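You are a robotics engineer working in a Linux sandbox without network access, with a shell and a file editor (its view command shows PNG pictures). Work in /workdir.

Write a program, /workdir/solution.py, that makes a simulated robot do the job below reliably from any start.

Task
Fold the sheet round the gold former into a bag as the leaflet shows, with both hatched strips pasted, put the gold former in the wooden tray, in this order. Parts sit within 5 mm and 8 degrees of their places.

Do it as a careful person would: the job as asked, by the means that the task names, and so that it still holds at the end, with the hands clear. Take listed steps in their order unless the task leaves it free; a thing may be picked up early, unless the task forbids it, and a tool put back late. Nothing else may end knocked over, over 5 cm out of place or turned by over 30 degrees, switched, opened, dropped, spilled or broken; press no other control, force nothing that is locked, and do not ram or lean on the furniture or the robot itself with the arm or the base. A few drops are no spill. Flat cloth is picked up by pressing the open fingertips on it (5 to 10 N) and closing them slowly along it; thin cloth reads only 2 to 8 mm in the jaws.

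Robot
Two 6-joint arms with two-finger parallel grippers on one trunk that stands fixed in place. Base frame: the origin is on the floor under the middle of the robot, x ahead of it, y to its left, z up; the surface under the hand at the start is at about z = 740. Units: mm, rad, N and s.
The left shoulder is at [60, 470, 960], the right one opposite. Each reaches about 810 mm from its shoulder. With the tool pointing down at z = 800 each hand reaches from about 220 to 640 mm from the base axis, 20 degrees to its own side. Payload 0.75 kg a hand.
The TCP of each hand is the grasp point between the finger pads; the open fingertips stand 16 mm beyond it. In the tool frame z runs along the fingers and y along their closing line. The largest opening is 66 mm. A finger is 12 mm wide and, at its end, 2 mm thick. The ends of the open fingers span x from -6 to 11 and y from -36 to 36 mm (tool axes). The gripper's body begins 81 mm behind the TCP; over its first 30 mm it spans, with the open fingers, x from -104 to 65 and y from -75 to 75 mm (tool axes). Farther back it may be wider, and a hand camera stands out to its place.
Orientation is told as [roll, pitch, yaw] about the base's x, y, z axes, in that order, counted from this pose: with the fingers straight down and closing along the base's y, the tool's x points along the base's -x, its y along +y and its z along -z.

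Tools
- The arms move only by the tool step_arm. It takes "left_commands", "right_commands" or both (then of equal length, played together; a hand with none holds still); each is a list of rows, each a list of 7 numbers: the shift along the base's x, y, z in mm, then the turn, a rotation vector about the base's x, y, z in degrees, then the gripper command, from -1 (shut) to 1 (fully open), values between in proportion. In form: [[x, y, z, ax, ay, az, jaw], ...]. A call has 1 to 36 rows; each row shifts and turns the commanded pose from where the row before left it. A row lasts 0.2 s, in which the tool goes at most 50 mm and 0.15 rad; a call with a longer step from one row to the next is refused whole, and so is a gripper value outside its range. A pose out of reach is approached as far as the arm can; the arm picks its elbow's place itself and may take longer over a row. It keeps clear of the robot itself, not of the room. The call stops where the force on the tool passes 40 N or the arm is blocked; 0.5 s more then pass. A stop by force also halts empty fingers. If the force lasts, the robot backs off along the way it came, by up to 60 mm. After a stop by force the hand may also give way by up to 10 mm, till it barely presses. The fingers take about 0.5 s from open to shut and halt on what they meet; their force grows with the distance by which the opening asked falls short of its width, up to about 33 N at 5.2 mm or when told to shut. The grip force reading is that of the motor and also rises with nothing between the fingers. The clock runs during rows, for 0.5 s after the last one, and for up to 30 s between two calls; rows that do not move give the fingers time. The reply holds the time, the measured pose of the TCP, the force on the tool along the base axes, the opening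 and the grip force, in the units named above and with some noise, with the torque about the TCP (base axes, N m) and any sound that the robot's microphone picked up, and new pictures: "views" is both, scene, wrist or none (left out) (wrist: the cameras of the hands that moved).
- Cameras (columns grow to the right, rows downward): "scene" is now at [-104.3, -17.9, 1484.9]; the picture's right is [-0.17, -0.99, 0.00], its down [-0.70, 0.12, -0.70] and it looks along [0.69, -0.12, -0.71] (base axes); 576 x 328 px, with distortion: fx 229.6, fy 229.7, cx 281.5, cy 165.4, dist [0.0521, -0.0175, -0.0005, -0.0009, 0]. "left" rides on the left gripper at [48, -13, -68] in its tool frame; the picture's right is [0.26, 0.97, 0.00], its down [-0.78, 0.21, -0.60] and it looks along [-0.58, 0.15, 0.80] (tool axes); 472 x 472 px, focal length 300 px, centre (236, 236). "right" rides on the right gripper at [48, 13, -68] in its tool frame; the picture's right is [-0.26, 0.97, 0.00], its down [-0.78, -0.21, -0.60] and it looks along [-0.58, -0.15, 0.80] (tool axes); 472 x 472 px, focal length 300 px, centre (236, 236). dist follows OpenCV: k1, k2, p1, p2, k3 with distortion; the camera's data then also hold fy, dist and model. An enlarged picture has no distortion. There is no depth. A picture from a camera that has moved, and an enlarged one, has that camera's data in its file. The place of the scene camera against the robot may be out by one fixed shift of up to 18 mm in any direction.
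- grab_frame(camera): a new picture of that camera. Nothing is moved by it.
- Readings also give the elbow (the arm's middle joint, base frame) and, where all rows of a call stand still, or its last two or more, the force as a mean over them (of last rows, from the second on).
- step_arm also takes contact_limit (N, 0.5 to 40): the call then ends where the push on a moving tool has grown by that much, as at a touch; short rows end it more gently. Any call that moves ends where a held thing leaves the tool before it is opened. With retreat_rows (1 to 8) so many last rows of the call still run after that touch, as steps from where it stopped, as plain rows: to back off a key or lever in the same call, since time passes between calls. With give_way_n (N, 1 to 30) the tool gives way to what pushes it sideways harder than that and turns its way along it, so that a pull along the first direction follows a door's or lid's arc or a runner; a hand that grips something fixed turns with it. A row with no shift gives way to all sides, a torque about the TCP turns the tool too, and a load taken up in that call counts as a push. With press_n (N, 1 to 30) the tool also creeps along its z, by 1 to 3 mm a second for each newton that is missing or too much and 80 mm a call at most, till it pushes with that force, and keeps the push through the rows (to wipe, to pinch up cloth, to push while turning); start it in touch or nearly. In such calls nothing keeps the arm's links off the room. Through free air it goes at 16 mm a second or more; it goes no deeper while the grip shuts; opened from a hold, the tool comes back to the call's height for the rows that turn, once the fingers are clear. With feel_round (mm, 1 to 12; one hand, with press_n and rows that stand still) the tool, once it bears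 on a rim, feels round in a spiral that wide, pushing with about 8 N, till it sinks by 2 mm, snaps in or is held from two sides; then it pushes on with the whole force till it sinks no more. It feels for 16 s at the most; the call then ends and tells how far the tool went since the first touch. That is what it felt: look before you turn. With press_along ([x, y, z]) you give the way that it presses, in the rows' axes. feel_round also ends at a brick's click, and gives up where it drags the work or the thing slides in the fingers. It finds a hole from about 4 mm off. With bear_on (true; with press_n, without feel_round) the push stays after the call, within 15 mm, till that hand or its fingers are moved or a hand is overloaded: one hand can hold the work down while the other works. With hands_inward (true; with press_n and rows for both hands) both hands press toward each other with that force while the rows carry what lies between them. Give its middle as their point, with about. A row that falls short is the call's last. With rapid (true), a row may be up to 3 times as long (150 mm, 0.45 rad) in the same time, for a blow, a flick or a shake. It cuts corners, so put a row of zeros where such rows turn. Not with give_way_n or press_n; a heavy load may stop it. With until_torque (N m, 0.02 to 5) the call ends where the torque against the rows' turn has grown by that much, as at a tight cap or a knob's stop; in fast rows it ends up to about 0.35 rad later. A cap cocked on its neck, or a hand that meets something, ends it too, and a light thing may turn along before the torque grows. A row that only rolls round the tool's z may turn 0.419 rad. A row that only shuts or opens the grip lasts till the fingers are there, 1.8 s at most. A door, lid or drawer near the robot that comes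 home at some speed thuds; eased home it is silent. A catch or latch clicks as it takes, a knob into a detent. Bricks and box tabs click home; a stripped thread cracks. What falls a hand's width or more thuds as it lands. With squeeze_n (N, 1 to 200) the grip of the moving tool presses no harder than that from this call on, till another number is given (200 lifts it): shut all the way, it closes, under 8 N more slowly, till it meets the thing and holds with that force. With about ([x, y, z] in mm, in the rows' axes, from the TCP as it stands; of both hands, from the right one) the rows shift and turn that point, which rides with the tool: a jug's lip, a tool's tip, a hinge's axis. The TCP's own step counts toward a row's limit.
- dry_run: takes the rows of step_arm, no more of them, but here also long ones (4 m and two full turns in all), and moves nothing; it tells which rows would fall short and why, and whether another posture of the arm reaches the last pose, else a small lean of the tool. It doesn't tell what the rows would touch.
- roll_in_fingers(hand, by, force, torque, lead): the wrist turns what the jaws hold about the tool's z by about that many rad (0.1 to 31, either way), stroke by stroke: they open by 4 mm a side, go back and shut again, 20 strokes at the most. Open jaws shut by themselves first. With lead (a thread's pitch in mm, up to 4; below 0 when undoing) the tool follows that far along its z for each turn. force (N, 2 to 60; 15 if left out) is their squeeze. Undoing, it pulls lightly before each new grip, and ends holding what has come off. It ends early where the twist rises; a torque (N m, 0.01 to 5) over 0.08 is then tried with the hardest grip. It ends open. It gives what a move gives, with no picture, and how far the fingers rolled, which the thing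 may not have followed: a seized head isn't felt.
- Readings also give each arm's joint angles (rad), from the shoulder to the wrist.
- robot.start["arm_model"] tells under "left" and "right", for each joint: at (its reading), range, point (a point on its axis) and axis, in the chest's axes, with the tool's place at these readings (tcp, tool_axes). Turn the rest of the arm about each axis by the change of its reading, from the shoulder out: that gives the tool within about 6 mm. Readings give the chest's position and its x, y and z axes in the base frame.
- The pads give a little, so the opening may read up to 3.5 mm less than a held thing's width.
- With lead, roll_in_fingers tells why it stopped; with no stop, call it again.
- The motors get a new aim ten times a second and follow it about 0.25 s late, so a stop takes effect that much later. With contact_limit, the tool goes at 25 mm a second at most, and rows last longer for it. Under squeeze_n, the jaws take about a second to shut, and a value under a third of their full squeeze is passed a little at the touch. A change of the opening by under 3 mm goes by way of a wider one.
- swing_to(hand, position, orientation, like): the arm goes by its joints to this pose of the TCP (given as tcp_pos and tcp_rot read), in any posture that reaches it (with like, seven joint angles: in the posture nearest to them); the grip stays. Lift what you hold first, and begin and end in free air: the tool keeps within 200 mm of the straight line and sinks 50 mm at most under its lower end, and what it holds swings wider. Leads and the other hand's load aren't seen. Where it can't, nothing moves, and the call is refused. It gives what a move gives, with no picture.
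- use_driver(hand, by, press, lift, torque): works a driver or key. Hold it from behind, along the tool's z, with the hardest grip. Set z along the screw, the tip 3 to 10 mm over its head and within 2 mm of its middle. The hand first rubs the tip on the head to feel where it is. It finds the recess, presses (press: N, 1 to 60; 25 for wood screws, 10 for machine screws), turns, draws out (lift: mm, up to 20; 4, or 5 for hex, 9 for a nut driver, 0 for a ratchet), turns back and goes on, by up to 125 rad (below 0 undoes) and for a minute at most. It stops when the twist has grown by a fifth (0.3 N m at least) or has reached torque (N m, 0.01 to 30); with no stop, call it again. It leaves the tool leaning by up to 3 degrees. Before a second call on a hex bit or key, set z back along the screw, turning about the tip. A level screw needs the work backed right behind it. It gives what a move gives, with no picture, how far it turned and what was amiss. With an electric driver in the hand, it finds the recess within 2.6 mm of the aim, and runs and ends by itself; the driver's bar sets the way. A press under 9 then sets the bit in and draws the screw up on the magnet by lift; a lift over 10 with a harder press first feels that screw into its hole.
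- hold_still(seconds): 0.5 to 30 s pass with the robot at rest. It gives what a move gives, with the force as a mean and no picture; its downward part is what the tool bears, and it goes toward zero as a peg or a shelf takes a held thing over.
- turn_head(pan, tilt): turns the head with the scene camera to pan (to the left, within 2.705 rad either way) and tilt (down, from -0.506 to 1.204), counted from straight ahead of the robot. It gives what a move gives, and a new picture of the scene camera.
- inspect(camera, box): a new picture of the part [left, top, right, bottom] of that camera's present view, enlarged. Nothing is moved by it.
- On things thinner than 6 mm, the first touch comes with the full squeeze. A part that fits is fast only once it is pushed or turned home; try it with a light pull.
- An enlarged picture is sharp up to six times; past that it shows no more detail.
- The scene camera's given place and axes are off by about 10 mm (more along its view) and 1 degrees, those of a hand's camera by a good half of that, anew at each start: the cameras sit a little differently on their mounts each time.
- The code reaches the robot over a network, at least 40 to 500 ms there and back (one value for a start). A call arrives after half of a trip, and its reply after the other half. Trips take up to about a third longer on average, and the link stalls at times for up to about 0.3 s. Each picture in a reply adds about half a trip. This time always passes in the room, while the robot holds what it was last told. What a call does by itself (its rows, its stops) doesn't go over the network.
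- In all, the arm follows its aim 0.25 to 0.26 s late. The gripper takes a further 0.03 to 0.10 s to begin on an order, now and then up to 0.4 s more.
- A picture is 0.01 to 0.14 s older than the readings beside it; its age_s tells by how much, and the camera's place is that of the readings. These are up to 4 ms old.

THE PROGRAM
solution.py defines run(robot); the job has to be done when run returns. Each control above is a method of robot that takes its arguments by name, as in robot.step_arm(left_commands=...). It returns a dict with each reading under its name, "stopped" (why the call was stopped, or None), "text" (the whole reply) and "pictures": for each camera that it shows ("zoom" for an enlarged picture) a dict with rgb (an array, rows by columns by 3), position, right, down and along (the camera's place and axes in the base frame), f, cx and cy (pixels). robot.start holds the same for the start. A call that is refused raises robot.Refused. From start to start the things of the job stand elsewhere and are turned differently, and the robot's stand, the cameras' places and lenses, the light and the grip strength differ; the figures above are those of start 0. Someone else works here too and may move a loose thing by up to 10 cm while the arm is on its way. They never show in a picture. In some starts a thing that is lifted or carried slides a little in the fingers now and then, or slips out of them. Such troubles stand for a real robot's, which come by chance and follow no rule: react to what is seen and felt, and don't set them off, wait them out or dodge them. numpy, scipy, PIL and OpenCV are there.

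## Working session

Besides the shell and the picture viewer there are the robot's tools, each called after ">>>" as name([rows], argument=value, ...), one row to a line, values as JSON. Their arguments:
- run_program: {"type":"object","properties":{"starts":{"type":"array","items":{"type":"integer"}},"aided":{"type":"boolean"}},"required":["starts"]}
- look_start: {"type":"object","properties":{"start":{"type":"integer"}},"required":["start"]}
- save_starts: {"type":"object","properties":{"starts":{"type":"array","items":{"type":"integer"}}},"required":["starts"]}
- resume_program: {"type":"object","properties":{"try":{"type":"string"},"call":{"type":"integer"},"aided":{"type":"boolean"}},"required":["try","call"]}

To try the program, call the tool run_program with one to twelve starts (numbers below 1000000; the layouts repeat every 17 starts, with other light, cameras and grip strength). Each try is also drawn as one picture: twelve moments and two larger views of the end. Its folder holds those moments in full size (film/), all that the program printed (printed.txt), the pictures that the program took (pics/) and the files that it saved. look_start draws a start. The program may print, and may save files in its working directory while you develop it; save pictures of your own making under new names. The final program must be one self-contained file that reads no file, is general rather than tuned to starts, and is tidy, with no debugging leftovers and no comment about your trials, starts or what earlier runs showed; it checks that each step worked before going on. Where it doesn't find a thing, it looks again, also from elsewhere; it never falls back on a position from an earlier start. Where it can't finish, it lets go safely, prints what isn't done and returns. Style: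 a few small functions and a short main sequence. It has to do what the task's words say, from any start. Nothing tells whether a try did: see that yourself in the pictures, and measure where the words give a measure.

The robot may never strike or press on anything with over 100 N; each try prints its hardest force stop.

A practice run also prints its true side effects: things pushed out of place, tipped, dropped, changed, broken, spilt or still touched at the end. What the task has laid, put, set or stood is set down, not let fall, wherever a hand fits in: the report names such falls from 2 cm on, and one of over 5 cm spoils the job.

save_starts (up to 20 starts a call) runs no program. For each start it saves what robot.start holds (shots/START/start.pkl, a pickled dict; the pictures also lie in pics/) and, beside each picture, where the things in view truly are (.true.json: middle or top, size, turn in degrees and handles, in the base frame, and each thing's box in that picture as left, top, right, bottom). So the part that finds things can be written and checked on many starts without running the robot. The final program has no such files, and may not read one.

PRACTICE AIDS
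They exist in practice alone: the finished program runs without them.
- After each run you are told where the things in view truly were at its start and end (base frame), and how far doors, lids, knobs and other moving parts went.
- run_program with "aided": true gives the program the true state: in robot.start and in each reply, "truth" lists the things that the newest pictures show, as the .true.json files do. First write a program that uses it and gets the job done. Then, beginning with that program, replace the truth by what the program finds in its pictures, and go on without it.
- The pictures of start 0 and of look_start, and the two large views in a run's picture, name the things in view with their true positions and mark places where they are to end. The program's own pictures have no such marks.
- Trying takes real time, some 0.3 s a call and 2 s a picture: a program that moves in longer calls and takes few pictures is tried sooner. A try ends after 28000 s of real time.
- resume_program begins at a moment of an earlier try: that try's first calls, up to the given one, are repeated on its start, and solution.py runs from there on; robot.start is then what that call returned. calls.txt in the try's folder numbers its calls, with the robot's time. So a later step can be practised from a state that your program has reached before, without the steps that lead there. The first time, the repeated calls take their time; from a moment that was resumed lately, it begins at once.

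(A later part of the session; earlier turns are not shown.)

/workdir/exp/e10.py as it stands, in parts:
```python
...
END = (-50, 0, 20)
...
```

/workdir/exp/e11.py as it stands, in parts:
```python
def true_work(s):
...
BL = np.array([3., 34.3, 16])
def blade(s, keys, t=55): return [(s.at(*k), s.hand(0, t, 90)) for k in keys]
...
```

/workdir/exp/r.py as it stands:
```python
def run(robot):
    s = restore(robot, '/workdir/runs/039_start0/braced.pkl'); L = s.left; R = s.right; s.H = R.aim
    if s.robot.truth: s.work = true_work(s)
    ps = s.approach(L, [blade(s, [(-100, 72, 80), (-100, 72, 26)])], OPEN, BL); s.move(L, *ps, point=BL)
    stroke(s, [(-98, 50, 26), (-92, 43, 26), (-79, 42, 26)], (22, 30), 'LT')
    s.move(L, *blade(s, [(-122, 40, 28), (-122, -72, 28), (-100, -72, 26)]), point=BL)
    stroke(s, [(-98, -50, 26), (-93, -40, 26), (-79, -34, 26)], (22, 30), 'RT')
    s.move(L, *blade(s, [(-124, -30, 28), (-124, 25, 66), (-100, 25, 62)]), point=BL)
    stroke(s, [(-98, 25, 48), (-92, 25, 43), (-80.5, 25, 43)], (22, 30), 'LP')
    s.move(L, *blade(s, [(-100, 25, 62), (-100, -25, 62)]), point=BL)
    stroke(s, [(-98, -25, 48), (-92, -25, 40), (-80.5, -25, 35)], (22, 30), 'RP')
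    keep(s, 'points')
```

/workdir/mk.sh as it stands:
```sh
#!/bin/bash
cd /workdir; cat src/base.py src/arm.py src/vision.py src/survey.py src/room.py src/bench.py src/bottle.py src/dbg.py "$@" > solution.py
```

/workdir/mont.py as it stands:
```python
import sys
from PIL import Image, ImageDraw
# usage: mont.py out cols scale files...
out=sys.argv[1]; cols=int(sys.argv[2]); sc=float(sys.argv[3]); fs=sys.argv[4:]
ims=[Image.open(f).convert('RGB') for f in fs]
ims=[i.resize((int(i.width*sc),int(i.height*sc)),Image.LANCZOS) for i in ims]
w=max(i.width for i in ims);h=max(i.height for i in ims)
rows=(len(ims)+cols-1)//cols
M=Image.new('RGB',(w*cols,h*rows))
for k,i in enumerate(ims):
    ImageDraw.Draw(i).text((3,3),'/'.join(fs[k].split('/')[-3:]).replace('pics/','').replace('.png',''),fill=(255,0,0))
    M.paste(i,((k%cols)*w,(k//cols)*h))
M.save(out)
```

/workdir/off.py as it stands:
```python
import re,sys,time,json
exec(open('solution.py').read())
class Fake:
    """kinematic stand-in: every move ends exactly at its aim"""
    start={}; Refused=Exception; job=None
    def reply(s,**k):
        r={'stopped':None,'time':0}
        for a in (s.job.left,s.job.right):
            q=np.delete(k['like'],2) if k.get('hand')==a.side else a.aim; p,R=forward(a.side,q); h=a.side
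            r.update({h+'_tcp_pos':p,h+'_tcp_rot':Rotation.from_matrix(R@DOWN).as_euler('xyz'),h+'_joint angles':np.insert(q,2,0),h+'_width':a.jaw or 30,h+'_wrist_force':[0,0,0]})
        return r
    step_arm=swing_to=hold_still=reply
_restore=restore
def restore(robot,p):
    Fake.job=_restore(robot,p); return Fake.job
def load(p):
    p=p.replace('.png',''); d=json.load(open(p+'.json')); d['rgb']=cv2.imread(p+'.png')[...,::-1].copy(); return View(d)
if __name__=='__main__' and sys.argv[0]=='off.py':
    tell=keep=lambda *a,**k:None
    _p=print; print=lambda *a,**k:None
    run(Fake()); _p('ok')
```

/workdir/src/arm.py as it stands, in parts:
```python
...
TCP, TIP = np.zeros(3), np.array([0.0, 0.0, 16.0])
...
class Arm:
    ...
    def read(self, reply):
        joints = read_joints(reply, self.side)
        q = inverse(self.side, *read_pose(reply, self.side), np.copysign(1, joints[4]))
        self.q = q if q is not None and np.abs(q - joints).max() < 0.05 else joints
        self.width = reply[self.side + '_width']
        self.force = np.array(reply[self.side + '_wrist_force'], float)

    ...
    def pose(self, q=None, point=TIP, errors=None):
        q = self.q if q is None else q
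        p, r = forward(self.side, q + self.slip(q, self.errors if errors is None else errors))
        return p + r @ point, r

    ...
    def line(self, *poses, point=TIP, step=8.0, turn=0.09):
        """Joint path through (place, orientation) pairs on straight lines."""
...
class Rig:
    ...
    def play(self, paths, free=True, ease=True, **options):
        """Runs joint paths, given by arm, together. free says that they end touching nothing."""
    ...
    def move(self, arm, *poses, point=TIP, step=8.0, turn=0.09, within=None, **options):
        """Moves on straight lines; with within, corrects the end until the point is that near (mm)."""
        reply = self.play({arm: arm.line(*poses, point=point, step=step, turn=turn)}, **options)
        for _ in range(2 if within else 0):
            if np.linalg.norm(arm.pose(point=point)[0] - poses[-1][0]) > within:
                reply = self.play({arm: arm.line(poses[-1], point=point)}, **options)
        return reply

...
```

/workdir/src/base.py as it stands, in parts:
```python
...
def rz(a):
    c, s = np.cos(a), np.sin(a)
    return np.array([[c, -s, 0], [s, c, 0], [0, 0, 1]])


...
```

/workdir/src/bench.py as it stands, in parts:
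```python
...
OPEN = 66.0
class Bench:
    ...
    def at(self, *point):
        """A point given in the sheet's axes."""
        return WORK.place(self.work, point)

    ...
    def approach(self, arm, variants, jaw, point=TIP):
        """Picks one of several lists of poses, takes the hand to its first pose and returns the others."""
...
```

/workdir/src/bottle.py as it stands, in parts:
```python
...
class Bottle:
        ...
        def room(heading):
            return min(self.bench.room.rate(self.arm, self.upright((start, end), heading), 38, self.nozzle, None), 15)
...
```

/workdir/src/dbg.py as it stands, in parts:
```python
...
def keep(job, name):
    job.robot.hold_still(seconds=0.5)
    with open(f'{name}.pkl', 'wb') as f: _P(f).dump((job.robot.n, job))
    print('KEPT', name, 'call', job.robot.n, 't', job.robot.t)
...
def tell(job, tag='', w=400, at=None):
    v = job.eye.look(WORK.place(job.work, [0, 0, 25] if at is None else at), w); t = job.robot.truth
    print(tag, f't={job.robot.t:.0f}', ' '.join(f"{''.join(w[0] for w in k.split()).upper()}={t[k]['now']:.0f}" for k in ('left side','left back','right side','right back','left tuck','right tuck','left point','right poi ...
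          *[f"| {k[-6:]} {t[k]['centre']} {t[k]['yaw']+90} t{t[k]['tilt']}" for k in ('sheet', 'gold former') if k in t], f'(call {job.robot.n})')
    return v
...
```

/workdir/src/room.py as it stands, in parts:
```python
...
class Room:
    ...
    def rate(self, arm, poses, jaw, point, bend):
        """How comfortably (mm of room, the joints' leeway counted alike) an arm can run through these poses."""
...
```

```bash
cd /workdir && cat lay.py | head -30; ls shots | tr '\n' ' '; python - <<'E'
import json,glob
for s in range(17):
    seen={}
    for f in glob.glob(f'shots/{s}/pics/*.true.json'):
        for t in json.load(open(f))['things']:
            if not any(k in t['name'] for k in ('sheet','former','tray','bottle')): seen[t['name']]=(t.get('centre'),t.get('size'),t.get('yaw'),t.get('tilt'))
    print(s,seen)
E
python mont.py pics/m1.png 4 0.8 $(for s in $(seq 1 16); do echo shots/$s/pics/000_scene.png; done)
```

```text
import json,glob,pickle
for f in ('base','arm','vision','dbg'): exec(open(f'src/{f}.py').read())
def layout(s):
    th={}
    for f in glob.glob(f'shots/{s}/pics/*.true.json'):
        for x in json.load(open(f))['things']: th[x['name']]=x
    return {'truth':list(th.values())}
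if __name__=='__main__':
    ims=[]
    for s in range(17):
        r=layout(s); t=tdict(r); st=true_flat(r)
        print(s,np.round(st[:2]),round(np.degrees(st[2])),'bottle',t['paste bottle']['centre'][:2] if 'paste bottle' in t else None,'tray',t['wooden tray']['centre'][:2],t['wooden tray']['yaw']+90,[t[k]['now'] for k in ('left side','left back','right side','right back','bottom') if k in t], 'former',(rz(-st[2])@(np.array(t['gold former']['centre'])-[*st[:2],0])).round()[:2],t['gold former']['yaw']-t['sheet']['yaw'] if 'sheet' in t else None)
        im=np.full((200,380,3),255,np.uint8); px=lambda p:np.round(np.c_[(650-p[:,1])/3,(750-p[:,0])/3]).astype(np.int32)
        c=WORK.corners(st)
        for f in WORK.faces(c): cv2.polylines(im,[px(f)],True,(90,90,90))
        cv2.polylines(im,[px(c[56:60])],True,(0,0,255))
        cv2.polylines(im,[cv2.convexHull(px(TRAY.corners([*t['wooden tray']['centre'][:2],np.radians(t['wooden tray']['yaw']+90)])))],True,(200,100,0))
        if 'paste bottle' in t: cv2.circle(im,tuple(px(np.array([t['paste bottle']['centre']]))[0].tolist()),13,(255,0,0))
        cv2.line(im,(0,192),(380,192),(0,0,0)); cv2.line(im,(217,185),(217,199),(0,0,0)); cv2.putText(im,str(s),(5,20),0,.6,(0,0,0)); ims.append(im)
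    sheet(ims,4,'pics/m1.png')
0 1 10 11 12 13 14 15 16 2 3 4 5 6 7 8 9 0 {}
1 {'leaflet': ([738.0, 136.0, 873.0], [420.0, 193.0, 265.0], -89.0, 0)}
2 {}
3 {'leaflet': ([774.0, 93.0, 873.0], [420.0, 193.0, 265.0], -77.0, 0)}
4 {'leaflet': ([764.0, 250.0, 873.0], [420.0, 193.0, 265.0], -101.0, 0)}
5 {}
6 {'leaflet': ([651.0, 199.0, 873.0], [420.0, 193.0, 265.0], -89.0, 0), 'finished printed bag': ([710.0, -130.0, 820.0], [100.0, 50.0, 160.0], -98.0, 0)}
7 {}
8 {'leaflet': ([687.0, 233.0, 873.0], [420.0, 193.0, 265.0], -95.0, 0)}
9 {'leaflet': ([648.0, 83.0, 873.0], [420.0, 193.0, 265.0], -95.0, 0), 'finished printed bag': ([760.0, -280.0, 820.0], [100.0, 50.0, 160.0], -98.0, 0)}
10 {'leaflet': ([773.0, 94.0, 873.0], [420.0, 193.0, 265.0], -103.0, 0)}
11 {'banded paper ream': ([690.0, 610.0, 751.0], [330.0, 210.0, 22.0], 2.0, 0)}
12 {'leaflet': ([756.0, 195.0, 873.0], [420.0, 193.0, 265.0], -100.0, 0)}
13 {'leaflet': ([728.0, 348.0, 873.0], [420.0, 193.0, 265.0], -88.0, 0), 'finished printed bag': ([760.0, -80.0, 820.0], [100.0, 50.0, 160.0], -98.0, 0)}
14 {'leaflet': ([701.0, 257.0, 873.0], [420.0, 193.0, 265.0], -77.0, 0)}
15 {'leaflet': ([760.0, 63.0, 873.0], [420.0, 193.0, 265.0], -90.0, 0)}
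16 {'leaflet': ([675.0, 254.0, 873.0], [420.0, 193.0, 265.0], -85.0, 0)}
```

View /workdir/pics/m1.png

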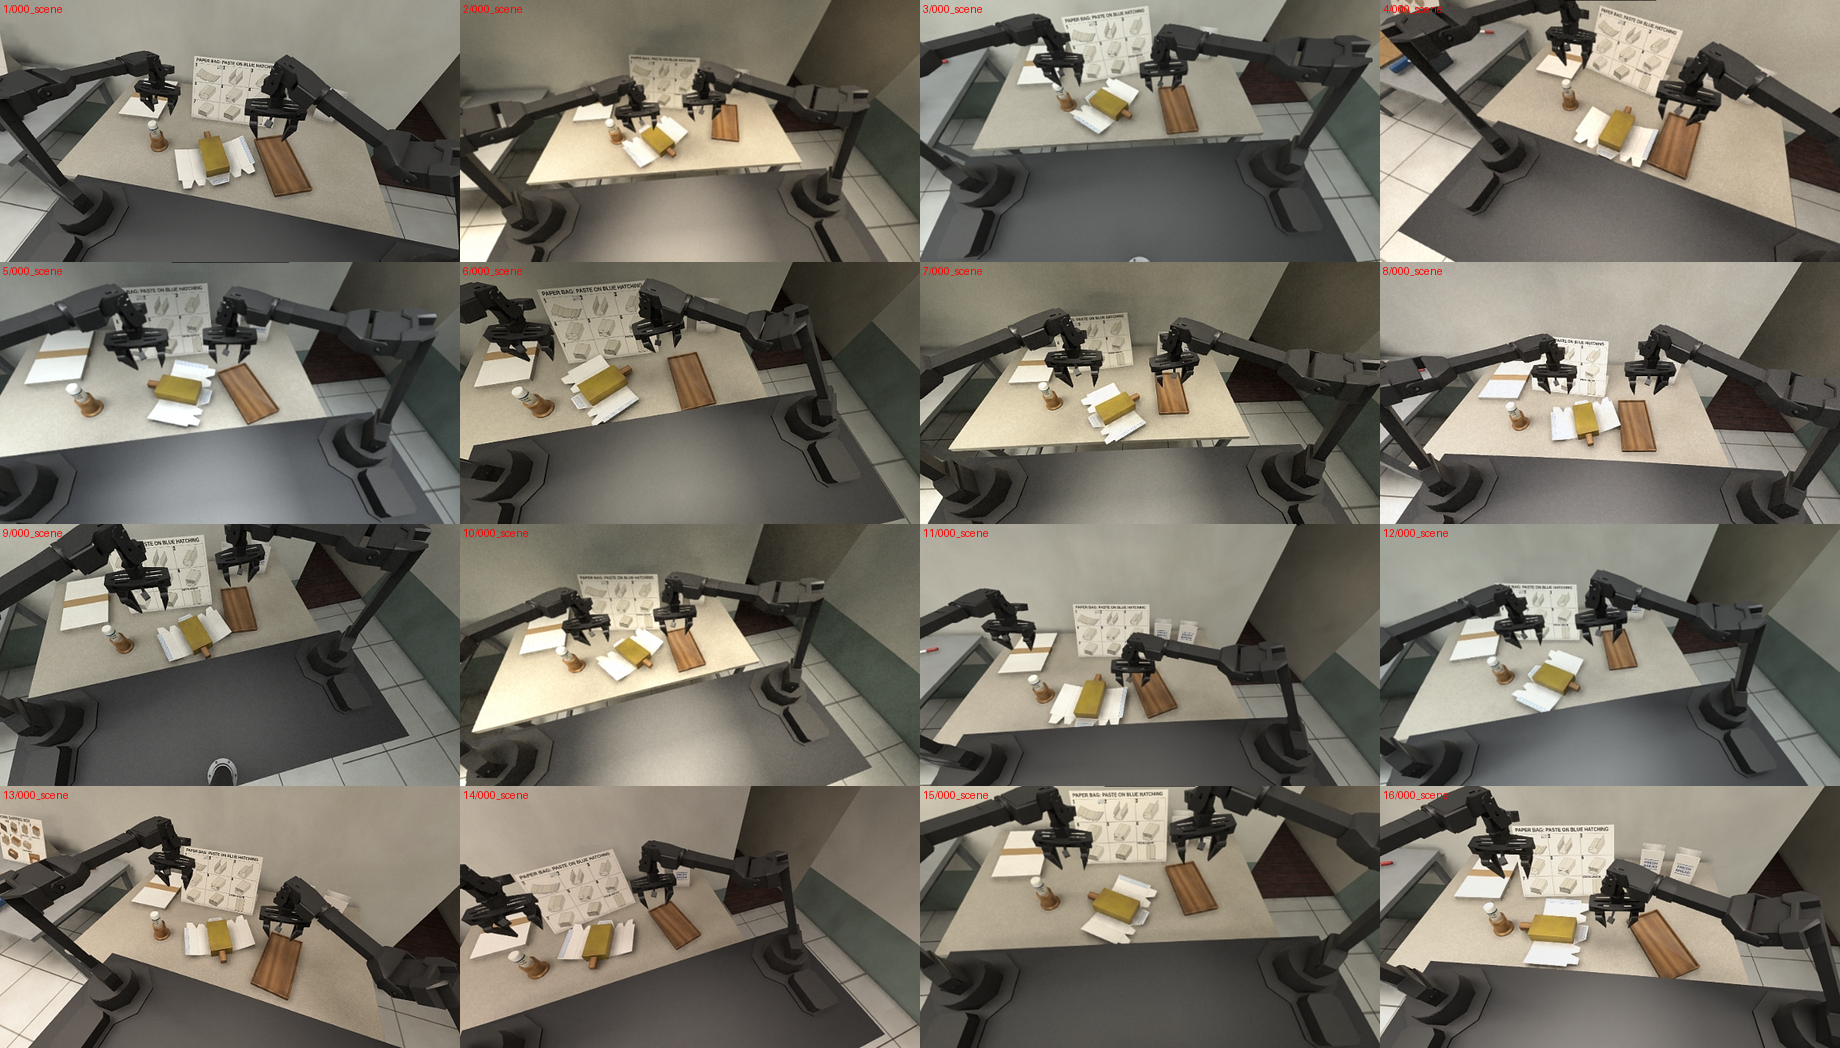

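```bash
cd /workdir
sed -i 's/^BL = .*/BL = np.array([3., -34.3, 16])/; s/^def blade.*/def blade(s, keys, t=55): return [(s.at(*k), s.hand(np.sign(k[1]) * max(abs(k[1]) - 42, 0) * 0.4, t, -90)) for k in keys]/' exp/e11.py
cat >> exp/e11.py <<'E'
def carry(s, b):
    R = s.right; p, r = R.pose(point=TCP); a = s.work[:3].copy(); loc = (p - s.at(0, 0, 0)) @ rz(a[2]); rl = rz(-a[2]) @ r; ps = []
    for k in np.linspace(0, 1, 5):
        s.work[:3] = a + (np.array(b) - a) * k; ps.append((s.at(*loc) + 3 * Z, rz(s.work[2]) @ rl))
    s.move(R, *ps, (ps[-1][0] - 3 * Z, ps[-1][1]), point=TCP, free=False); s.H = R.aim
E
python - <<'E'
s=open('/workdir/exp/r.py').read()
s=s.replace("    if s.robot.truth: s.work = true_work(s)\n","    carry(s, (385, 70, np.radians(-80))); tell(s, 'carried')\n    if s.robot.truth: s.work = true_work(s)\n")
open('/workdir/exp/r.py','w').write(s)
E
./mk.sh exp/e10.py exp/e11.py exp/r.py && python off.py && cat > t.py <<'E'
exec(open('off.py').read())
s = restore(Fake(), '/workdir/runs/039_start0/braced.pkl'); L = s.left; s.work[:3]=(385, 70, np.radians(-80))
for p in blade(s,[(-100, 72, 26),(-122,-72,28),(-124,-30,28),(-80,0,30),(-142,0,3)]): print([round(s.room.rate(L,[p],66,BL,b)) for b in (1,-1)])
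E
python t.py
```

```text
ok
[28, 32]
[-3, -6]
[20, 18]
[32, 35]
[20, 20]
```

```bash
cd /workdir && sed -i 's/(385, 70,/(402, 68,/' exp/r.py t.py && ./mk.sh exp/e10.py exp/e11.py exp/r.py && python off.py && python t.py
```

```text
ok
[28, 31]
[14, 11]
[35, 35]
[31, 35]
[20, 20]
```

>>> resume_program(try="039_start0", call=131, aided=true)

```text
start 0: the program ran to its end; ended at 474 s after 44 calls; force stops 0; side effects: bg former is still touched; picture: runs/040_start0/film.png
truly, at the start (base frame, mm): white scored sheet middle [352.0, 237.0, 740.0], turned -88.0 degrees; gold former middle [386.0, 238.0, 765.0], turned -88.0 degrees; tray top [466.0, -188.0, 745.0], turned -100.0 degrees; white scored sheet right point flap middle [262.0, 106.0, 759.0], turned to -0.0 degrees (shut 90.0, open 0.0); white scored sheet right back flap middle [358.0, 108.0, 760.0], turned to 6.4 degrees (shut 90.0, open 0.0); paste bottle middle [430.0, 430.0, 821.0], turned -90.0 degrees; white scored sheet right tuck flap middle [263.0, 158.0, 746.0], turned to -0.0 degrees (shut 90.0, open 0.0); white scored sheet right side flap middle [357.0, 162.0, 746.0], turned to 11.4 degrees (shut 90.0, open 0.0); white scored sheet left back flap middle [348.0, 365.0, 760.0], turned to 6.4 degrees (shut 90.0, open 0.0); white scored sheet left point flap middle [251.0, 359.0, 759.0], turned to -0.0 degrees (shut 90.0, open 0.0); white scored sheet left side flap middle [351.0, 311.0, 745.0], turned to 11.4 degrees (shut 90.0, open 0.0); white scored sheet left tuck flap middle [257.0, 307.0, 745.0], turned to -0.0 degrees (shut 90.0, open 0.0); white scored sheet bottom flap middle [250.0, 233.0, 748.0], turned to 19.9 degrees (shut 90.0, open 0.0);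 wooden tray middle [466.0, -188.0, 750.0], turned -100.0 degrees
truly, at the end (base frame, mm): white scored sheet middle [401.0, 72.0, 745.0], turned -169.0 degrees; gold former middle [407.0, 40.0, 769.0], turned -169.0 degrees; tray top [466.0, -188.0, 745.0], turned -100.0 degrees; white scored sheet right point flap middle [362.0, 155.0, 786.0], turned to 49.5 degrees (shut 90.0, open 0.0); white scored sheet right tuck flap middle [335.0, 152.0, 773.0], turned to 2.1 degrees (shut 90.0, open 0.0); white scored sheet left point flap middle [405.0, 156.0, 782.0], turned to 78.4 degrees (shut 90.0, open 0.0); white scored sheet bottom flap middle [381.0, 172.0, 754.0], turned to 16.6 degrees (shut 90.0, open 0.0); white scored sheet left tuck flap middle [430.0, 170.0, 773.0], turned to 5.8 degrees (shut 90.0, open 0.0); white scored sheet right back flap middle [382.0, 66.0, 796.0], turned to 90.1 degrees (shut 90.0, open 0.0); white scored sheet left back flap middle [419.0, 73.0, 795.0], turned to 90.0 degrees (shut 90.0, open 0.0); white scored sheet right side flap middle [352.0, 60.0, 770.0], turned to 90.8 degrees (shut 90.0, open 0.0); white scored sheet left side flap middle [450.0, 79.0, 771.0], turned to 90.8 degrees (shut 90.0, open 0.0); wooden tray middle [466.0, -188.0, 750.0], turned -100.0 degrees; paste bottle middle [428.0, 430.0, 821.0], turned -90.0 degrees; leaflet middle [763.0, 179.0, 873.0], turned -92.0 degrees; finished printed bag middle [810.0, -180.0, 820.0], turned -98.0 degrees
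truly, parts that move: white scored sheet right point flap turns from 90 (shut) to 0 (open) degrees: -0 at the start, -0 to 90 on the way, 49.5 at the end; white scored sheet right back flap turns from 90 (shut) to 0 (open) degrees: 6.4 at the start, 6.4 to 90.5 on the way, 90.1 at the end; white scored sheet right tuck flap turns from 90 (shut) to 0 (open) degrees: -0 at the start, -0 to 90.2 on the way, 2.1 at the end; white scored sheet right side flap turns from 90 (shut) to 0 (open) degrees: 11.4 at the start, 11.4 to 90.8 on the way, 90.8 at the end; white scored sheet left back flap turns from 90 (shut) to 0 (open) degrees: 6.4 at the start, 6.4 to 90 on the way, 90 at the end; white scored sheet left point flap turns from 90 (shut) to 0 (open) degrees: -0 at the start, -0 to 91.1 on the way, 78.4 at the end; white scored sheet left side flap turns from 90 (shut) to 0 (open) degrees: 11.4 at the start, 11.4 to 91.2 on the way, 90.8 at the end; white scored sheet left tuck flap turns from 90 (shut) to 0 (open) degrees: -0 at the start, -0 to 48.7 on the way, 5.8 at the end
[ 4.6 -6.6 -1.5]
LT in t=426 LS=91 LB=90 RS=91 RB=90 LT=49 RT=-0 LP=0 RP=0 B=16 | sheet [382.0, 88.0, 745.0] -78.0 t1 | former [388.0, 55.0, 769.0] -78.0 t1 (call 142)
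LT out t=428 LS=91 LB=90 RS=91 RB=90 LT=49 RT=-0 LP=0 RP=0 B=17 | sheet [400.0, 73.0, 741.0] -80.0 t0 | former [405.0, 41.0, 765.0] -80.0 t0 (call 144)
22 [2.2 0.  2. ] [-17.4  -5.    0.6] [15.  -3.9  1.3]
RT in t=438 LS=91 LB=90 RS=91 RB=90 LT=49 RT=90 LP=0 RP=0 B=17 | sheet [400.0, 73.0, 742.0] -80.0 t1 | former [406.0, 40.0, 766.0] -79.0 t1 (call 148)
RT out t=440 LS=91 LB=90 RS=91 RB=90 LT=49 RT=48 LP=0 RP=0 B=17 | sheet [400.0, 72.0, 741.0] -80.0 t0 | former [406.0, 40.0, 765.0] -80.0 t0 (call 150)
30 [6.  8.5 8.3] [-28.2  -4.3   6.9] [21.3 -4.1 -1.1]
RT in t=442 LS=91 LB=90 RS=91 RB=90 LT=49 RT=48 LP=0 RP=0 B=17 | sheet [400.0, 70.0, 744.0] -78.0 t2 | former [406.0, 37.0, 767.0] -78.0 t2 (call 152)
RT out t=444 LS=91 LB=90 RS=91 RB=90 LT=49 RT=46 LP=0 RP=0 B=17 | sheet [396.0, 73.0, 742.0] -79.0 t1 | former [403.0, 40.0, 766.0] -79.0 t1 (call 154)
22 [2.2 3.7 4.8] [-15.6  -2.9  -1.1] [11.8 -1.7 -0.2]
LP in t=453 LS=91 LB=90 RS=91 RB=90 LT=18 RT=25 LP=91 RP=0 B=17 | sheet [399.0, 71.0, 741.0] -80.0 t0 | former [405.0, 39.0, 765.0] -80.0 t0 (call 158)
LP out t=455 LS=91 LB=90 RS=91 RB=90 LT=14 RT=20 LP=80 RP=0 B=17 | sheet [399.0, 71.0, 741.0] -80.0 t0 | former [405.0, 39.0, 765.0] -80.0 t0 (call 160)
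30 [ 4.3  9.8 11. ] [-25.6  -3.9   6.3] [21.1 -7.3 -0.7]
LP in t=457 LS=91 LB=90 RS=91 RB=90 LT=6 RT=2 LP=90 RP=0 B=17 | sheet [401.0, 71.0, 744.0] -81.0 t2 | former [407.0, 39.0, 768.0] -81.0 t2 (call 162)
LP out t=459 LS=91 LB=90 RS=91 RB=90 LT=6 RT=2 LP=78 RP=0 B=17 | sheet [400.0, 70.0, 742.0] -80.0 t1 | former [405.0, 38.0, 766.0] -80.0 t1 (call 164)
22 [ 3.9 -0.5  2.8] [-14.3  -2.   -1.2] [ 17.6 -10.1   1.6]
RP in t=467 LS=91 LB=90 RS=91 RB=90 LT=6 RT=2 LP=78 RP=90 B=17 | sheet [399.0, 71.0, 744.0] -80.0 t1 | former [405.0, 39.0, 768.0] -80.0 t1 (call 168)
RP out t=469 LS=91 LB=90 RS=91 RB=90 LT=6 RT=2 LP=78 RP=47 B=17 | sheet [400.0, 71.0, 743.0] -80.0 t1 | former [406.0, 39.0, 767.0] -80.0 t1 (call 170)
30 [6.2 5.6 9.6] [-28.7  -5.    6.9] [23.4 -8.5  1.6]
RP in t=471 LS=91 LB=90 RS=91 RB=90 LT=6 RT=2 LP=78 RP=90 B=17 | sheet [403.0, 70.0, 748.0] -79.0 t2 | former [409.0, 38.0, 771.0] -79.0 t2 (call 172)
RP out t=473 LS=91 LB=90 RS=91 RB=90 LT=6 RT=2 LP=78 RP=50 B=17 | sheet [401.0, 72.0, 746.0] -79.0 t2 | former [407.0, 40.0, 769.0] -79.0 t2 (call 174)
KEPT points call 175 t 474.1
```

```bash
cd /workdir && head -8 runs/040_start0/printed.txt | cut -c1-220; python mont.py pics/m1.png 3 0.9 $(ls runs/040_start0/pics/*zoom.png | sed -n '2p;3p;6p;7p;10p;11p')
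```

```text
carried t=407 LS=91 LB=90 RS=90 RB=90 LT=-0 RT=-0 LP=0 RP=0 B=16 | former [409.0, 43.0, 765.0] -81.0 t0 (call 133)
22 [3.6 2.1 4.7] [-11.9  -1.8  -2.1] [ 6.4  0.8 -0.7]
LT in t=422 LS=91 LB=90 RS=91 RB=90 LT=49 RT=-0 LP=0 RP=0 B=16 | sheet [396.0, 77.0, 742.0] -80.0 t1 | former [402.0, 44.0, 766.0] -80.0 t1 (call 138)
LT out t=424 LS=91 LB=90 RS=91 RB=90 LT=49 RT=-0 LP=0 RP=0 B=16 | sheet [399.0, 75.0, 741.0] -80.0 t0 | former [404.0, 42.0, 765.0] -80.0 t0 (call 140)
30 [20.9 -2.5 16.9] [-7.4 -5.3  4.3] [ 4.6 -6.6 -1.5]
LT in t=426 LS=91 LB=90 RS=91 RB=90 LT=49 RT=-0 LP=0 RP=0 B=16 | sheet [382.0, 88.0, 745.0] -78.0 t1 | former [388.0, 55.0, 769.0] -78.0 t1 (call 142)
LT out t=428 LS=91 LB=90 RS=91 RB=90 LT=49 RT=-0 LP=0 RP=0 B=17 | sheet [400.0, 73.0, 741.0] -80.0 t0 | former [405.0, 41.0, 765.0] -80.0 t0 (call 144)
22 [2.2 0.  2. ] [-17.4  -5.    0.6] [15.  -3.9  1.3]
```

View /workdir/pics/m1.png

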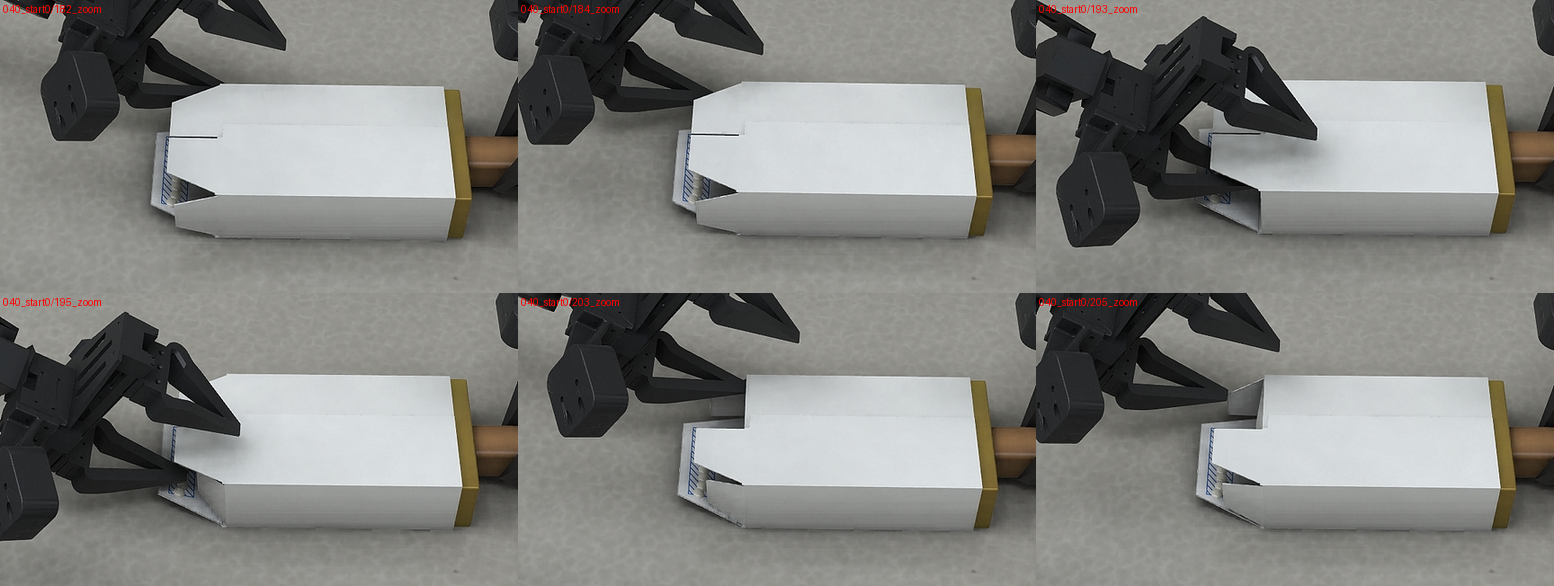

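```bash
cd /workdir
cat >> exp/e11.py <<'E'
def loc(s, p): return (p - s.at(0, 0, 0)) @ rz(s.work[YAW])
def upd(s, tag):
    tell(s, tag, 330, END)
    if s.robot.truth: s.work = true_work(s)
def dab(s, keys, f, tag, wait=0):
    L, R = s.left, s.right; u = rz(s.work[YAW])[:, 0]; ps = blade(s, keys)
    s.move(L, *ps, point=BL, step=5, free=False, ease=False)
    L.push = f * u - 2 * Z; R.push = -0.9 * f * u - 3 * Z
    try: s.rig.play({L: L.line((ps[-1][0] + 2 * u, ps[-1][1]), point=BL), R: [s.H]}, free=False, ease=False)
    except Trouble as e: print(e)
    if wait: s.robot.hold_still(seconds=wait)
    upd(s, tag + ' in'); print('   ', f, loc(s, L.pose(point=BL)[0]), L.force @ rz(s.work[YAW]), R.force @ rz(s.work[YAW]), loc(s, R.pose(point=s.endR)[0]))
    L.push = 0 * Z; R.push = -3 * Z
    s.rig.play({L: L.line((ps[-1][0] - 22 * u, ps[-1][1]), point=BL), R: [s.H]}, free=False); upd(s, tag + ' out')
E
cat > exp/r.py <<'E'
def run(robot):
    s = restore(robot, '/workdir/runs/039_start0/braced.pkl'); L = s.left; R = s.right
    carry(s, (402, 68, np.radians(-80))); R.push = -3 * Z; s.rig.play({R: [s.H]}, free=False); upd(s, 'carried')
    p, r = R.pose(point=TCP); s.endR = (s.at(-80, 0, 25) - p) @ r
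    ps = s.approach(L, [blade(s, [(-100, 72, 80), (-100, 72, 26)])], OPEN, BL); s.move(L, *ps, point=BL, views='wrist')
    for v in (35, 38, 41, 44): dab(s, [(-103, 54, 26), (-94, v + 3, 26), (-80, v, 26)], 17, f'LT{v}')
    s.move(L, *blade(s, [(-122, 40, 28), (-122, -72, 28), (-100, -72, 26)]), point=BL)
    dab(s, [(-98, -50, 26), (-93, -43, 26), (-80, -42, 26)], 17, 'RT')
    s.move(L, *blade(s, [(-124, -30, 28), (-135, 45, 30)]), point=BL, views='wrist')
    s.move(L, *blade(s, [(-124, 25, 66), (-100, 25, 62)]), point=BL)
    for z in (39, 42, 45): dab(s, [(-102, 25, 52), (-92, 25, z + 1), (-81.5, 25, z)], 17, f'LP{z}')
    s.move(L, *blade(s, [(-100, 25, 62), (-100, -25, 62)]), point=BL)
    dab(s, [(-98, -25, 48), (-92, -25, 44), (-81.5, -25, 44)], 17, 'RP')
    s.move(L, *blade(s, [(-135, 45, 40)]), point=BL, views='wrist')
    keep(s, 'points')
E
./mk.sh exp/e10.py exp/e11.py exp/r.py && python off.py
```

```text
ok
```

>>> resume_program(try="039_start0", call=131, aided=true)

```text
start 0: the program ran to its end; ended at 495 s after 56 calls; force stops 0; side effects: bg former is still touched; picture: runs/041_start0/film.png
truly, at the start (base frame, mm): white scored sheet middle [352.0, 237.0, 740.0], turned -88.0 degrees; gold former middle [386.0, 238.0, 765.0], turned -88.0 degrees; tray top [466.0, -188.0, 745.0], turned -100.0 degrees; white scored sheet right point flap middle [262.0, 106.0, 759.0], turned to -0.0 degrees (shut 90.0, open 0.0); white scored sheet right back flap middle [358.0, 108.0, 760.0], turned to 6.4 degrees (shut 90.0, open 0.0); paste bottle middle [430.0, 430.0, 821.0], turned -90.0 degrees; white scored sheet right tuck flap middle [263.0, 158.0, 746.0], turned to -0.0 degrees (shut 90.0, open 0.0); white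 scored sheet right side flap middle [357.0, 162.0, 746.0], turned to 11.4 degrees (shut 90.0, open 0.0); white scored sheet left back flap middle [348.0, 365.0, 760.0], turned to 6.4 degrees (shut 90.0, open 0.0); white scored sheet left point flap middle [251.0, 359.0, 759.0], turned to -0.0 degrees (shut 90.0, open 0.0); white scored sheet left side flap middle [351.0, 311.0, 745.0], turned to 11.4 degrees (shut 90.0, open 0.0); white scored sheet left tuck flap middle [257.0, 307.0, 745.0], turned to -0.0 degrees (shut 90.0, open 0.0); white scored sheet bottom flap middle [250.0, 233.0, 748.0], turned to 19.9 degrees (shut 90.0, open 0.0); wooden tray middle [466.0, -188.0, 750.0], turned -100.0 degrees
truly, at the end (base frame, mm): white scored sheet middle [404.0, 70.0, 741.0], turned -170.0 degrees; gold former middle [410.0, 38.0, 765.0], turned -170.0 degrees; tray top [466.0, -188.0, 745.0], turned -100.0 degrees; white scored sheet left point flap middle [409.0, 162.0, 778.0], turned to 53.0 degrees (shut 90.0, open 0.0); white scored sheet left tuck flap middle [426.0, 158.0, 766.0], turned to 70.6 degrees (shut 90.0, open 0.0); white scored sheet right point flap middle [367.0, 160.0, 787.0], turned to 16.4 degrees (shut 90.0, open 0.0); white scored sheet bottom flap middle [386.0, 171.0, 747.0], turned to 16.6 degrees (shut 90.0, open 0.0); white scored sheet right tuck flap middle [350.0, 150.0, 766.0], turned to 47.8 degrees (shut 90.0, open 0.0); white scored sheet left back flap middle [423.0, 73.0, 790.0], turned to 90.8 degrees (shut 90.0, open 0.0); white scored sheet right back flap middle [386.0, 66.0, 792.0], turned to 89.3 degrees (shut 90.0, open 0.0); white scored sheet left side flap middle [453.0, 78.0, 766.0], turned to 90.0 degrees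 (shut 90.0, open 0.0); white scored sheet right side flap middle [355.0, 60.0, 766.0], turned to 91.6 degrees (shut 90.0, open 0.0); wooden tray middle [466.0, -188.0, 750.0], turned -100.0 degrees; paste bottle middle [428.0, 430.0, 821.0], turned -90.0 degrees; leaflet middle [763.0, 179.0, 873.0], turned -92.0 degrees; finished printed bag middle [810.0, -180.0, 820.0], turned -98.0 degrees
truly, parts that move: white scored sheet right point flap turns from 90 (shut) to 0 (open) degrees: -0 at the start, -0 to 35.4 on the way, 16.4 at the end; white scored sheet right back flap turns from 90 (shut) to 0 (open) degrees: 6.4 at the start, 6.4 to 90.5 on the way, 89.3 at the end; white scored sheet right tuck flap turns from 90 (shut) to 0 (open) degrees: -0 at the start, -0 to 90.1 on the way, 47.8 at the end; white scored sheet right side flap turns from 90 (shut) to 0 (open) degrees: 11.4 at the start, 11.4 to 91.8 on the way, 91.6 at the end; white scored sheet left back flap turns from 90 (shut) to 0 (open) degrees: 6.4 at the start, 6.4 to 91 on the way, 90.8 at the end; white scored sheet left point flap turns from 90 (shut) to 0 (open) degrees: -0 at the start, -0 to 90.6 on the way, 53 at the end; white scored sheet left side flap turns from 90 (shut) to 0 (open) degrees: 11.4 at the start, 11.4 to 91.2 on the way, 90 at the end; white scored sheet left tuck flap turns from 90 (shut) to 0 (open) degrees: -0 at the start, -0 to 90.6 on the way, 70.6 at the end
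0 RB=90 LT=75 RT=-0 LP=0 RP=0 B=17 | sheet [406.0, 73.0, 741.0] -81.0 t0 | former [410.0, 40.0, 765.0] -81.0 t0 (call 151)
LT44 in t=442 LS=91 LB=90 RS=90 RB=90 LT=90 RT=-0 LP=0 RP=0 B=17 | sheet [408.0, 72.0, 741.0] -82.0 t0 | former [412.0, 39.0, 765.0] -82.0 t0 (call 154)
    17 [-81.9  45.5  26.2] [-20.6  -7.1   4.9] [9.3 6.  1.4] [-80.7   0.1  23.7]
LT44 out t=444 LS=91 LB=90 RS=90 RB=90 LT=84 RT=-0 LP=0 RP=0 B=17 | sheet [407.0, 72.0, 741.0] -82.0 t0 | former [411.0, 40.0, 765.0] -82.0 t0 (call 156)
RT in t=454 LS=91 LB=90 RS=90 RB=90 LT=82 RT=90 LP=0 RP=0 B=17 | sheet [407.0, 71.0, 741.0] -82.0 t0 | former [412.0, 38.0, 765.0] -82.0 t0 (call 160)
    17 [-80.1 -41.3  25.4] [-21.6  -6.8   6.7] [14.2  0.6  2. ] [-80.1   0.   23.1]
RT out t=455 LS=91 LB=90 RS=90 RB=90 LT=82 RT=48 LP=0 RP=0 B=17 | sheet [404.0, 71.0, 741.0] -81.0 t0 | former [409.0, 39.0, 765.0] -81.0 t0 (call 162)
LP39 in t=467 LS=91 LB=90 RS=90 RB=90 LT=90 RT=48 LP=91 RP=0 B=17 | sheet [405.0, 71.0, 741.0] -81.0 t0 | former [410.0, 38.0, 765.0] -81.0 t0 (call 167)
    17 [-83.   26.7  38.5] [-19.6  -5.4   4.6] [11.2  1.4  0.1] [-80.9   0.9  23.2]
LP39 out t=469 LS=91 LB=90 RS=90 RB=90 LT=84 RT=48 LP=48 RP=0 B=17 | sheet [405.0, 72.0, 741.0] -81.0 t0 | former [410.0, 39.0, 765.0] -81.0 t0 (call 169)
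LP42 in t=473 LS=91 LB=90 RS=90 RB=90 LT=90 RT=48 LP=91 RP=0 B=17 | sheet [406.0, 71.0, 742.0] -81.0 t1 | former [411.0, 38.0, 766.0] -81.0 t1 (call 172)
    17 [-82.4  25.9  41.4] [-20.2  -6.3   4.5] [ 16.9 -11.2   1.8] [-80.7   0.6  22.9]
LP42 out t=475 LS=91 LB=90 RS=90 RB=90 LT=84 RT=48 LP=51 RP=0 B=17 | sheet [404.0, 71.0, 741.0] -81.0 t0 | former [409.0, 39.0, 765.0] -81.0 t0 (call 174)
LP45 in t=479 LS=91 LB=90 RS=90 RB=90 LT=90 RT=48 LP=91 RP=0 B=17 | sheet [406.0, 70.0, 741.0] -81.0 t0 | former [411.0, 38.0, 765.0] -81.0 t0 (call 177)
    17 [-81.9  24.6  43.9] [-20.8  -6.8   5.4] [17.  -2.8  0.7] [-80.4   0.4  23.1]
LP45 out t=481 LS=91 LB=90 RS=90 RB=90 LT=85 RT=48 LP=80 RP=0 B=17 | sheet [405.0, 71.0, 741.0] -81.0 t0 | former [409.0, 39.0, 765.0] -81.0 t0 (call 179)
RP in t=488 LS=90 LB=91 RS=92 RB=89 LT=69 RT=50 LP=51 RP=35 B=17 | sheet [410.0, 64.0, 740.0] -81.0 t0 | former [417.0, 32.0, 765.0] -81.0 t0 (call 183)
    17 [-92.9 -22.6  43.9] [-31.3  -7.5  12.6] [19.8  0.5  2.5] [-81.4   4.1  22.5]
RP out t=490 LS=90 LB=91 RS=92 RB=89 LT=70 RT=48 LP=52 RP=22 B=17 | sheet [403.0, 70.0, 741.0] -80.0 t0 | former [410.0, 38.0, 765.0] -80.0 t0 (call 185)
KEPT points call 187 t 494.5
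```

```bash
cd /workdir && head -13 runs/041_start0/printed.txt | sed 's/LS=.*LT=/LT=/; s/| former.*//'
```

```text
carried t=408 LT=-0 RT=-0 LP=0 RP=0 B=16 | sheet [402.0, 77.0, 741.0] -81.0 t0 
LT35 in t=423 LT=90 RT=-0 LP=0 RP=0 B=16 | sheet [403.0, 75.0, 741.0] -81.0 t0 
    17 [-81.2  36.1  25.9] [-17.4  -7.8   3.3] [11.9 -5.8  0.8] [-80.1  -0.4  24.9]
LT35 out t=425 LT=46 RT=-0 LP=0 RP=0 B=16 | sheet [403.0, 74.0, 741.0] -81.0 t0 
LT38 in t=429 LT=90 RT=-0 LP=0 RP=0 B=17 | sheet [405.0, 73.0, 741.0] -82.0 t0 
    17 [-81.7  38.   25.3] [-19.6  -6.4   5.5] [13.2 -6.6  0.5] [-80.5  -0.4  23.4]
LT38 out t=431 LT=50 RT=-0 LP=0 RP=0 B=17 | sheet [404.0, 73.0, 741.0] -81.0 t0 
LT41 in t=436 LT=90 RT=-0 LP=0 RP=0 B=17 | sheet [406.0, 73.0, 741.0] -82.0 t0 
    17 [-82.   41.2  25.5] [-18.2  -6.4   5. ] [11.8 -1.4  0.8] [-80.5  -1.   23.7]
LT41 out t=438 LT=75 RT=-0 LP=0 RP=0 B=17 | sheet [406.0, 73.0, 741.0] -81.0 t0 
LT44 in t=442 LT=90 RT=-0 LP=0 RP=0 B=17 | sheet [408.0, 72.0, 741.0] -82.0 t0 
    17 [-81.9  45.5  26.2] [-20.6  -7.1   4.9] [9.3 6.  1.4] [-80.7   0.1  23.7]
LT44 out t=444 LT=84 RT=-0 LP=0 RP=0 B=17 | sheet [407.0, 72.0, 741.0] -82.0 t0 
```

```bash
cd /workdir
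sed -i 's/^def blade.*/def blade(s, keys, t=55): return [(s.at(*k[:3]), s.hand(k[3] if len(k) > 3 else 0, t, -90)) for k in keys]/' exp/e11.py
sed -i "s/    print(tag, f't={job.robot.t:.0f}'/    print(tag, f't={job.robot.t:.0f}'/" src/dbg.py
cat > exp/r.py <<'E'
def run(robot):
    s = restore(robot, '/workdir/runs/039_start0/braced.pkl'); L = s.left; R = s.right
    carry(s, (415, 64, np.radians(-80))); R.push = -3 * Z; s.rig.play({R: [s.H]}, free=False); upd(s, 'carried')
    p, r = R.pose(point=TCP); s.endR = (s.at(-80, 0, 25) - p) @ r
    ps = s.approach(L, [blade(s, [(-100, 68, 80), (-100, 68, 26)])], OPEN, BL); s.move(L, *ps, point=BL, views='wrist')
    dab(s, [(-100, 54, 26), (-92, 46, 26, -8), (-80, 45.5, 26, -8)], 17, 'LT')
    s.move(L, *blade(s, [(-122, 40, 28), (-122, -68, 28, -8), (-100, -68, 26, -8)]), point=BL)
    dab(s, [(-100, -54, 26), (-92, -46, 26, 8), (-80, -45.5, 26, 8)], 17, 'RT')
    s.move(L, *blade(s, [(-124, -30, 28), (-135, 45, 30)]), point=BL, views='wrist')
    s.move(L, *blade(s, [(-124, 25, 66), (-100, 25, 62)]), point=BL)
    dab(s, [(-98, 25, 50), (-92, 25, 45), (-81.5, 25, 46.5)], 17, 'LP')
    s.move(L, *blade(s, [(-100, 25, 62), (-100, -25, 62)]), point=BL)
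    dab(s, [(-98, -25, 50), (-92, -25, 46), (-81.5, -25, 47.5)], 17, 'RP')
    s.move(L, *blade(s, [(-135, 45, 40)]), point=BL, views='wrist')
    keep(s, 'points')
    s.move(L, *blade(s, [(-142, 0, 30), (-142, 0, 3)]), point=BL, within=1.5)
    dab(s, [(-118, 0, 3), (-114, 0, 14), (-104, 0, 25), (-93, 0, 30), (-83, 0, 31)], 14, 'B', 5)
    s.move(L, *blade(s, [(-135, 45, 40)]), point=BL, views='wrist'); s.robot.hold_still(seconds=10); upd(s, 'end')
    keep(s, 'closed')
E
./mk.sh exp/e10.py exp/e11.py exp/r.py && python off.py
```

```text
ok
```

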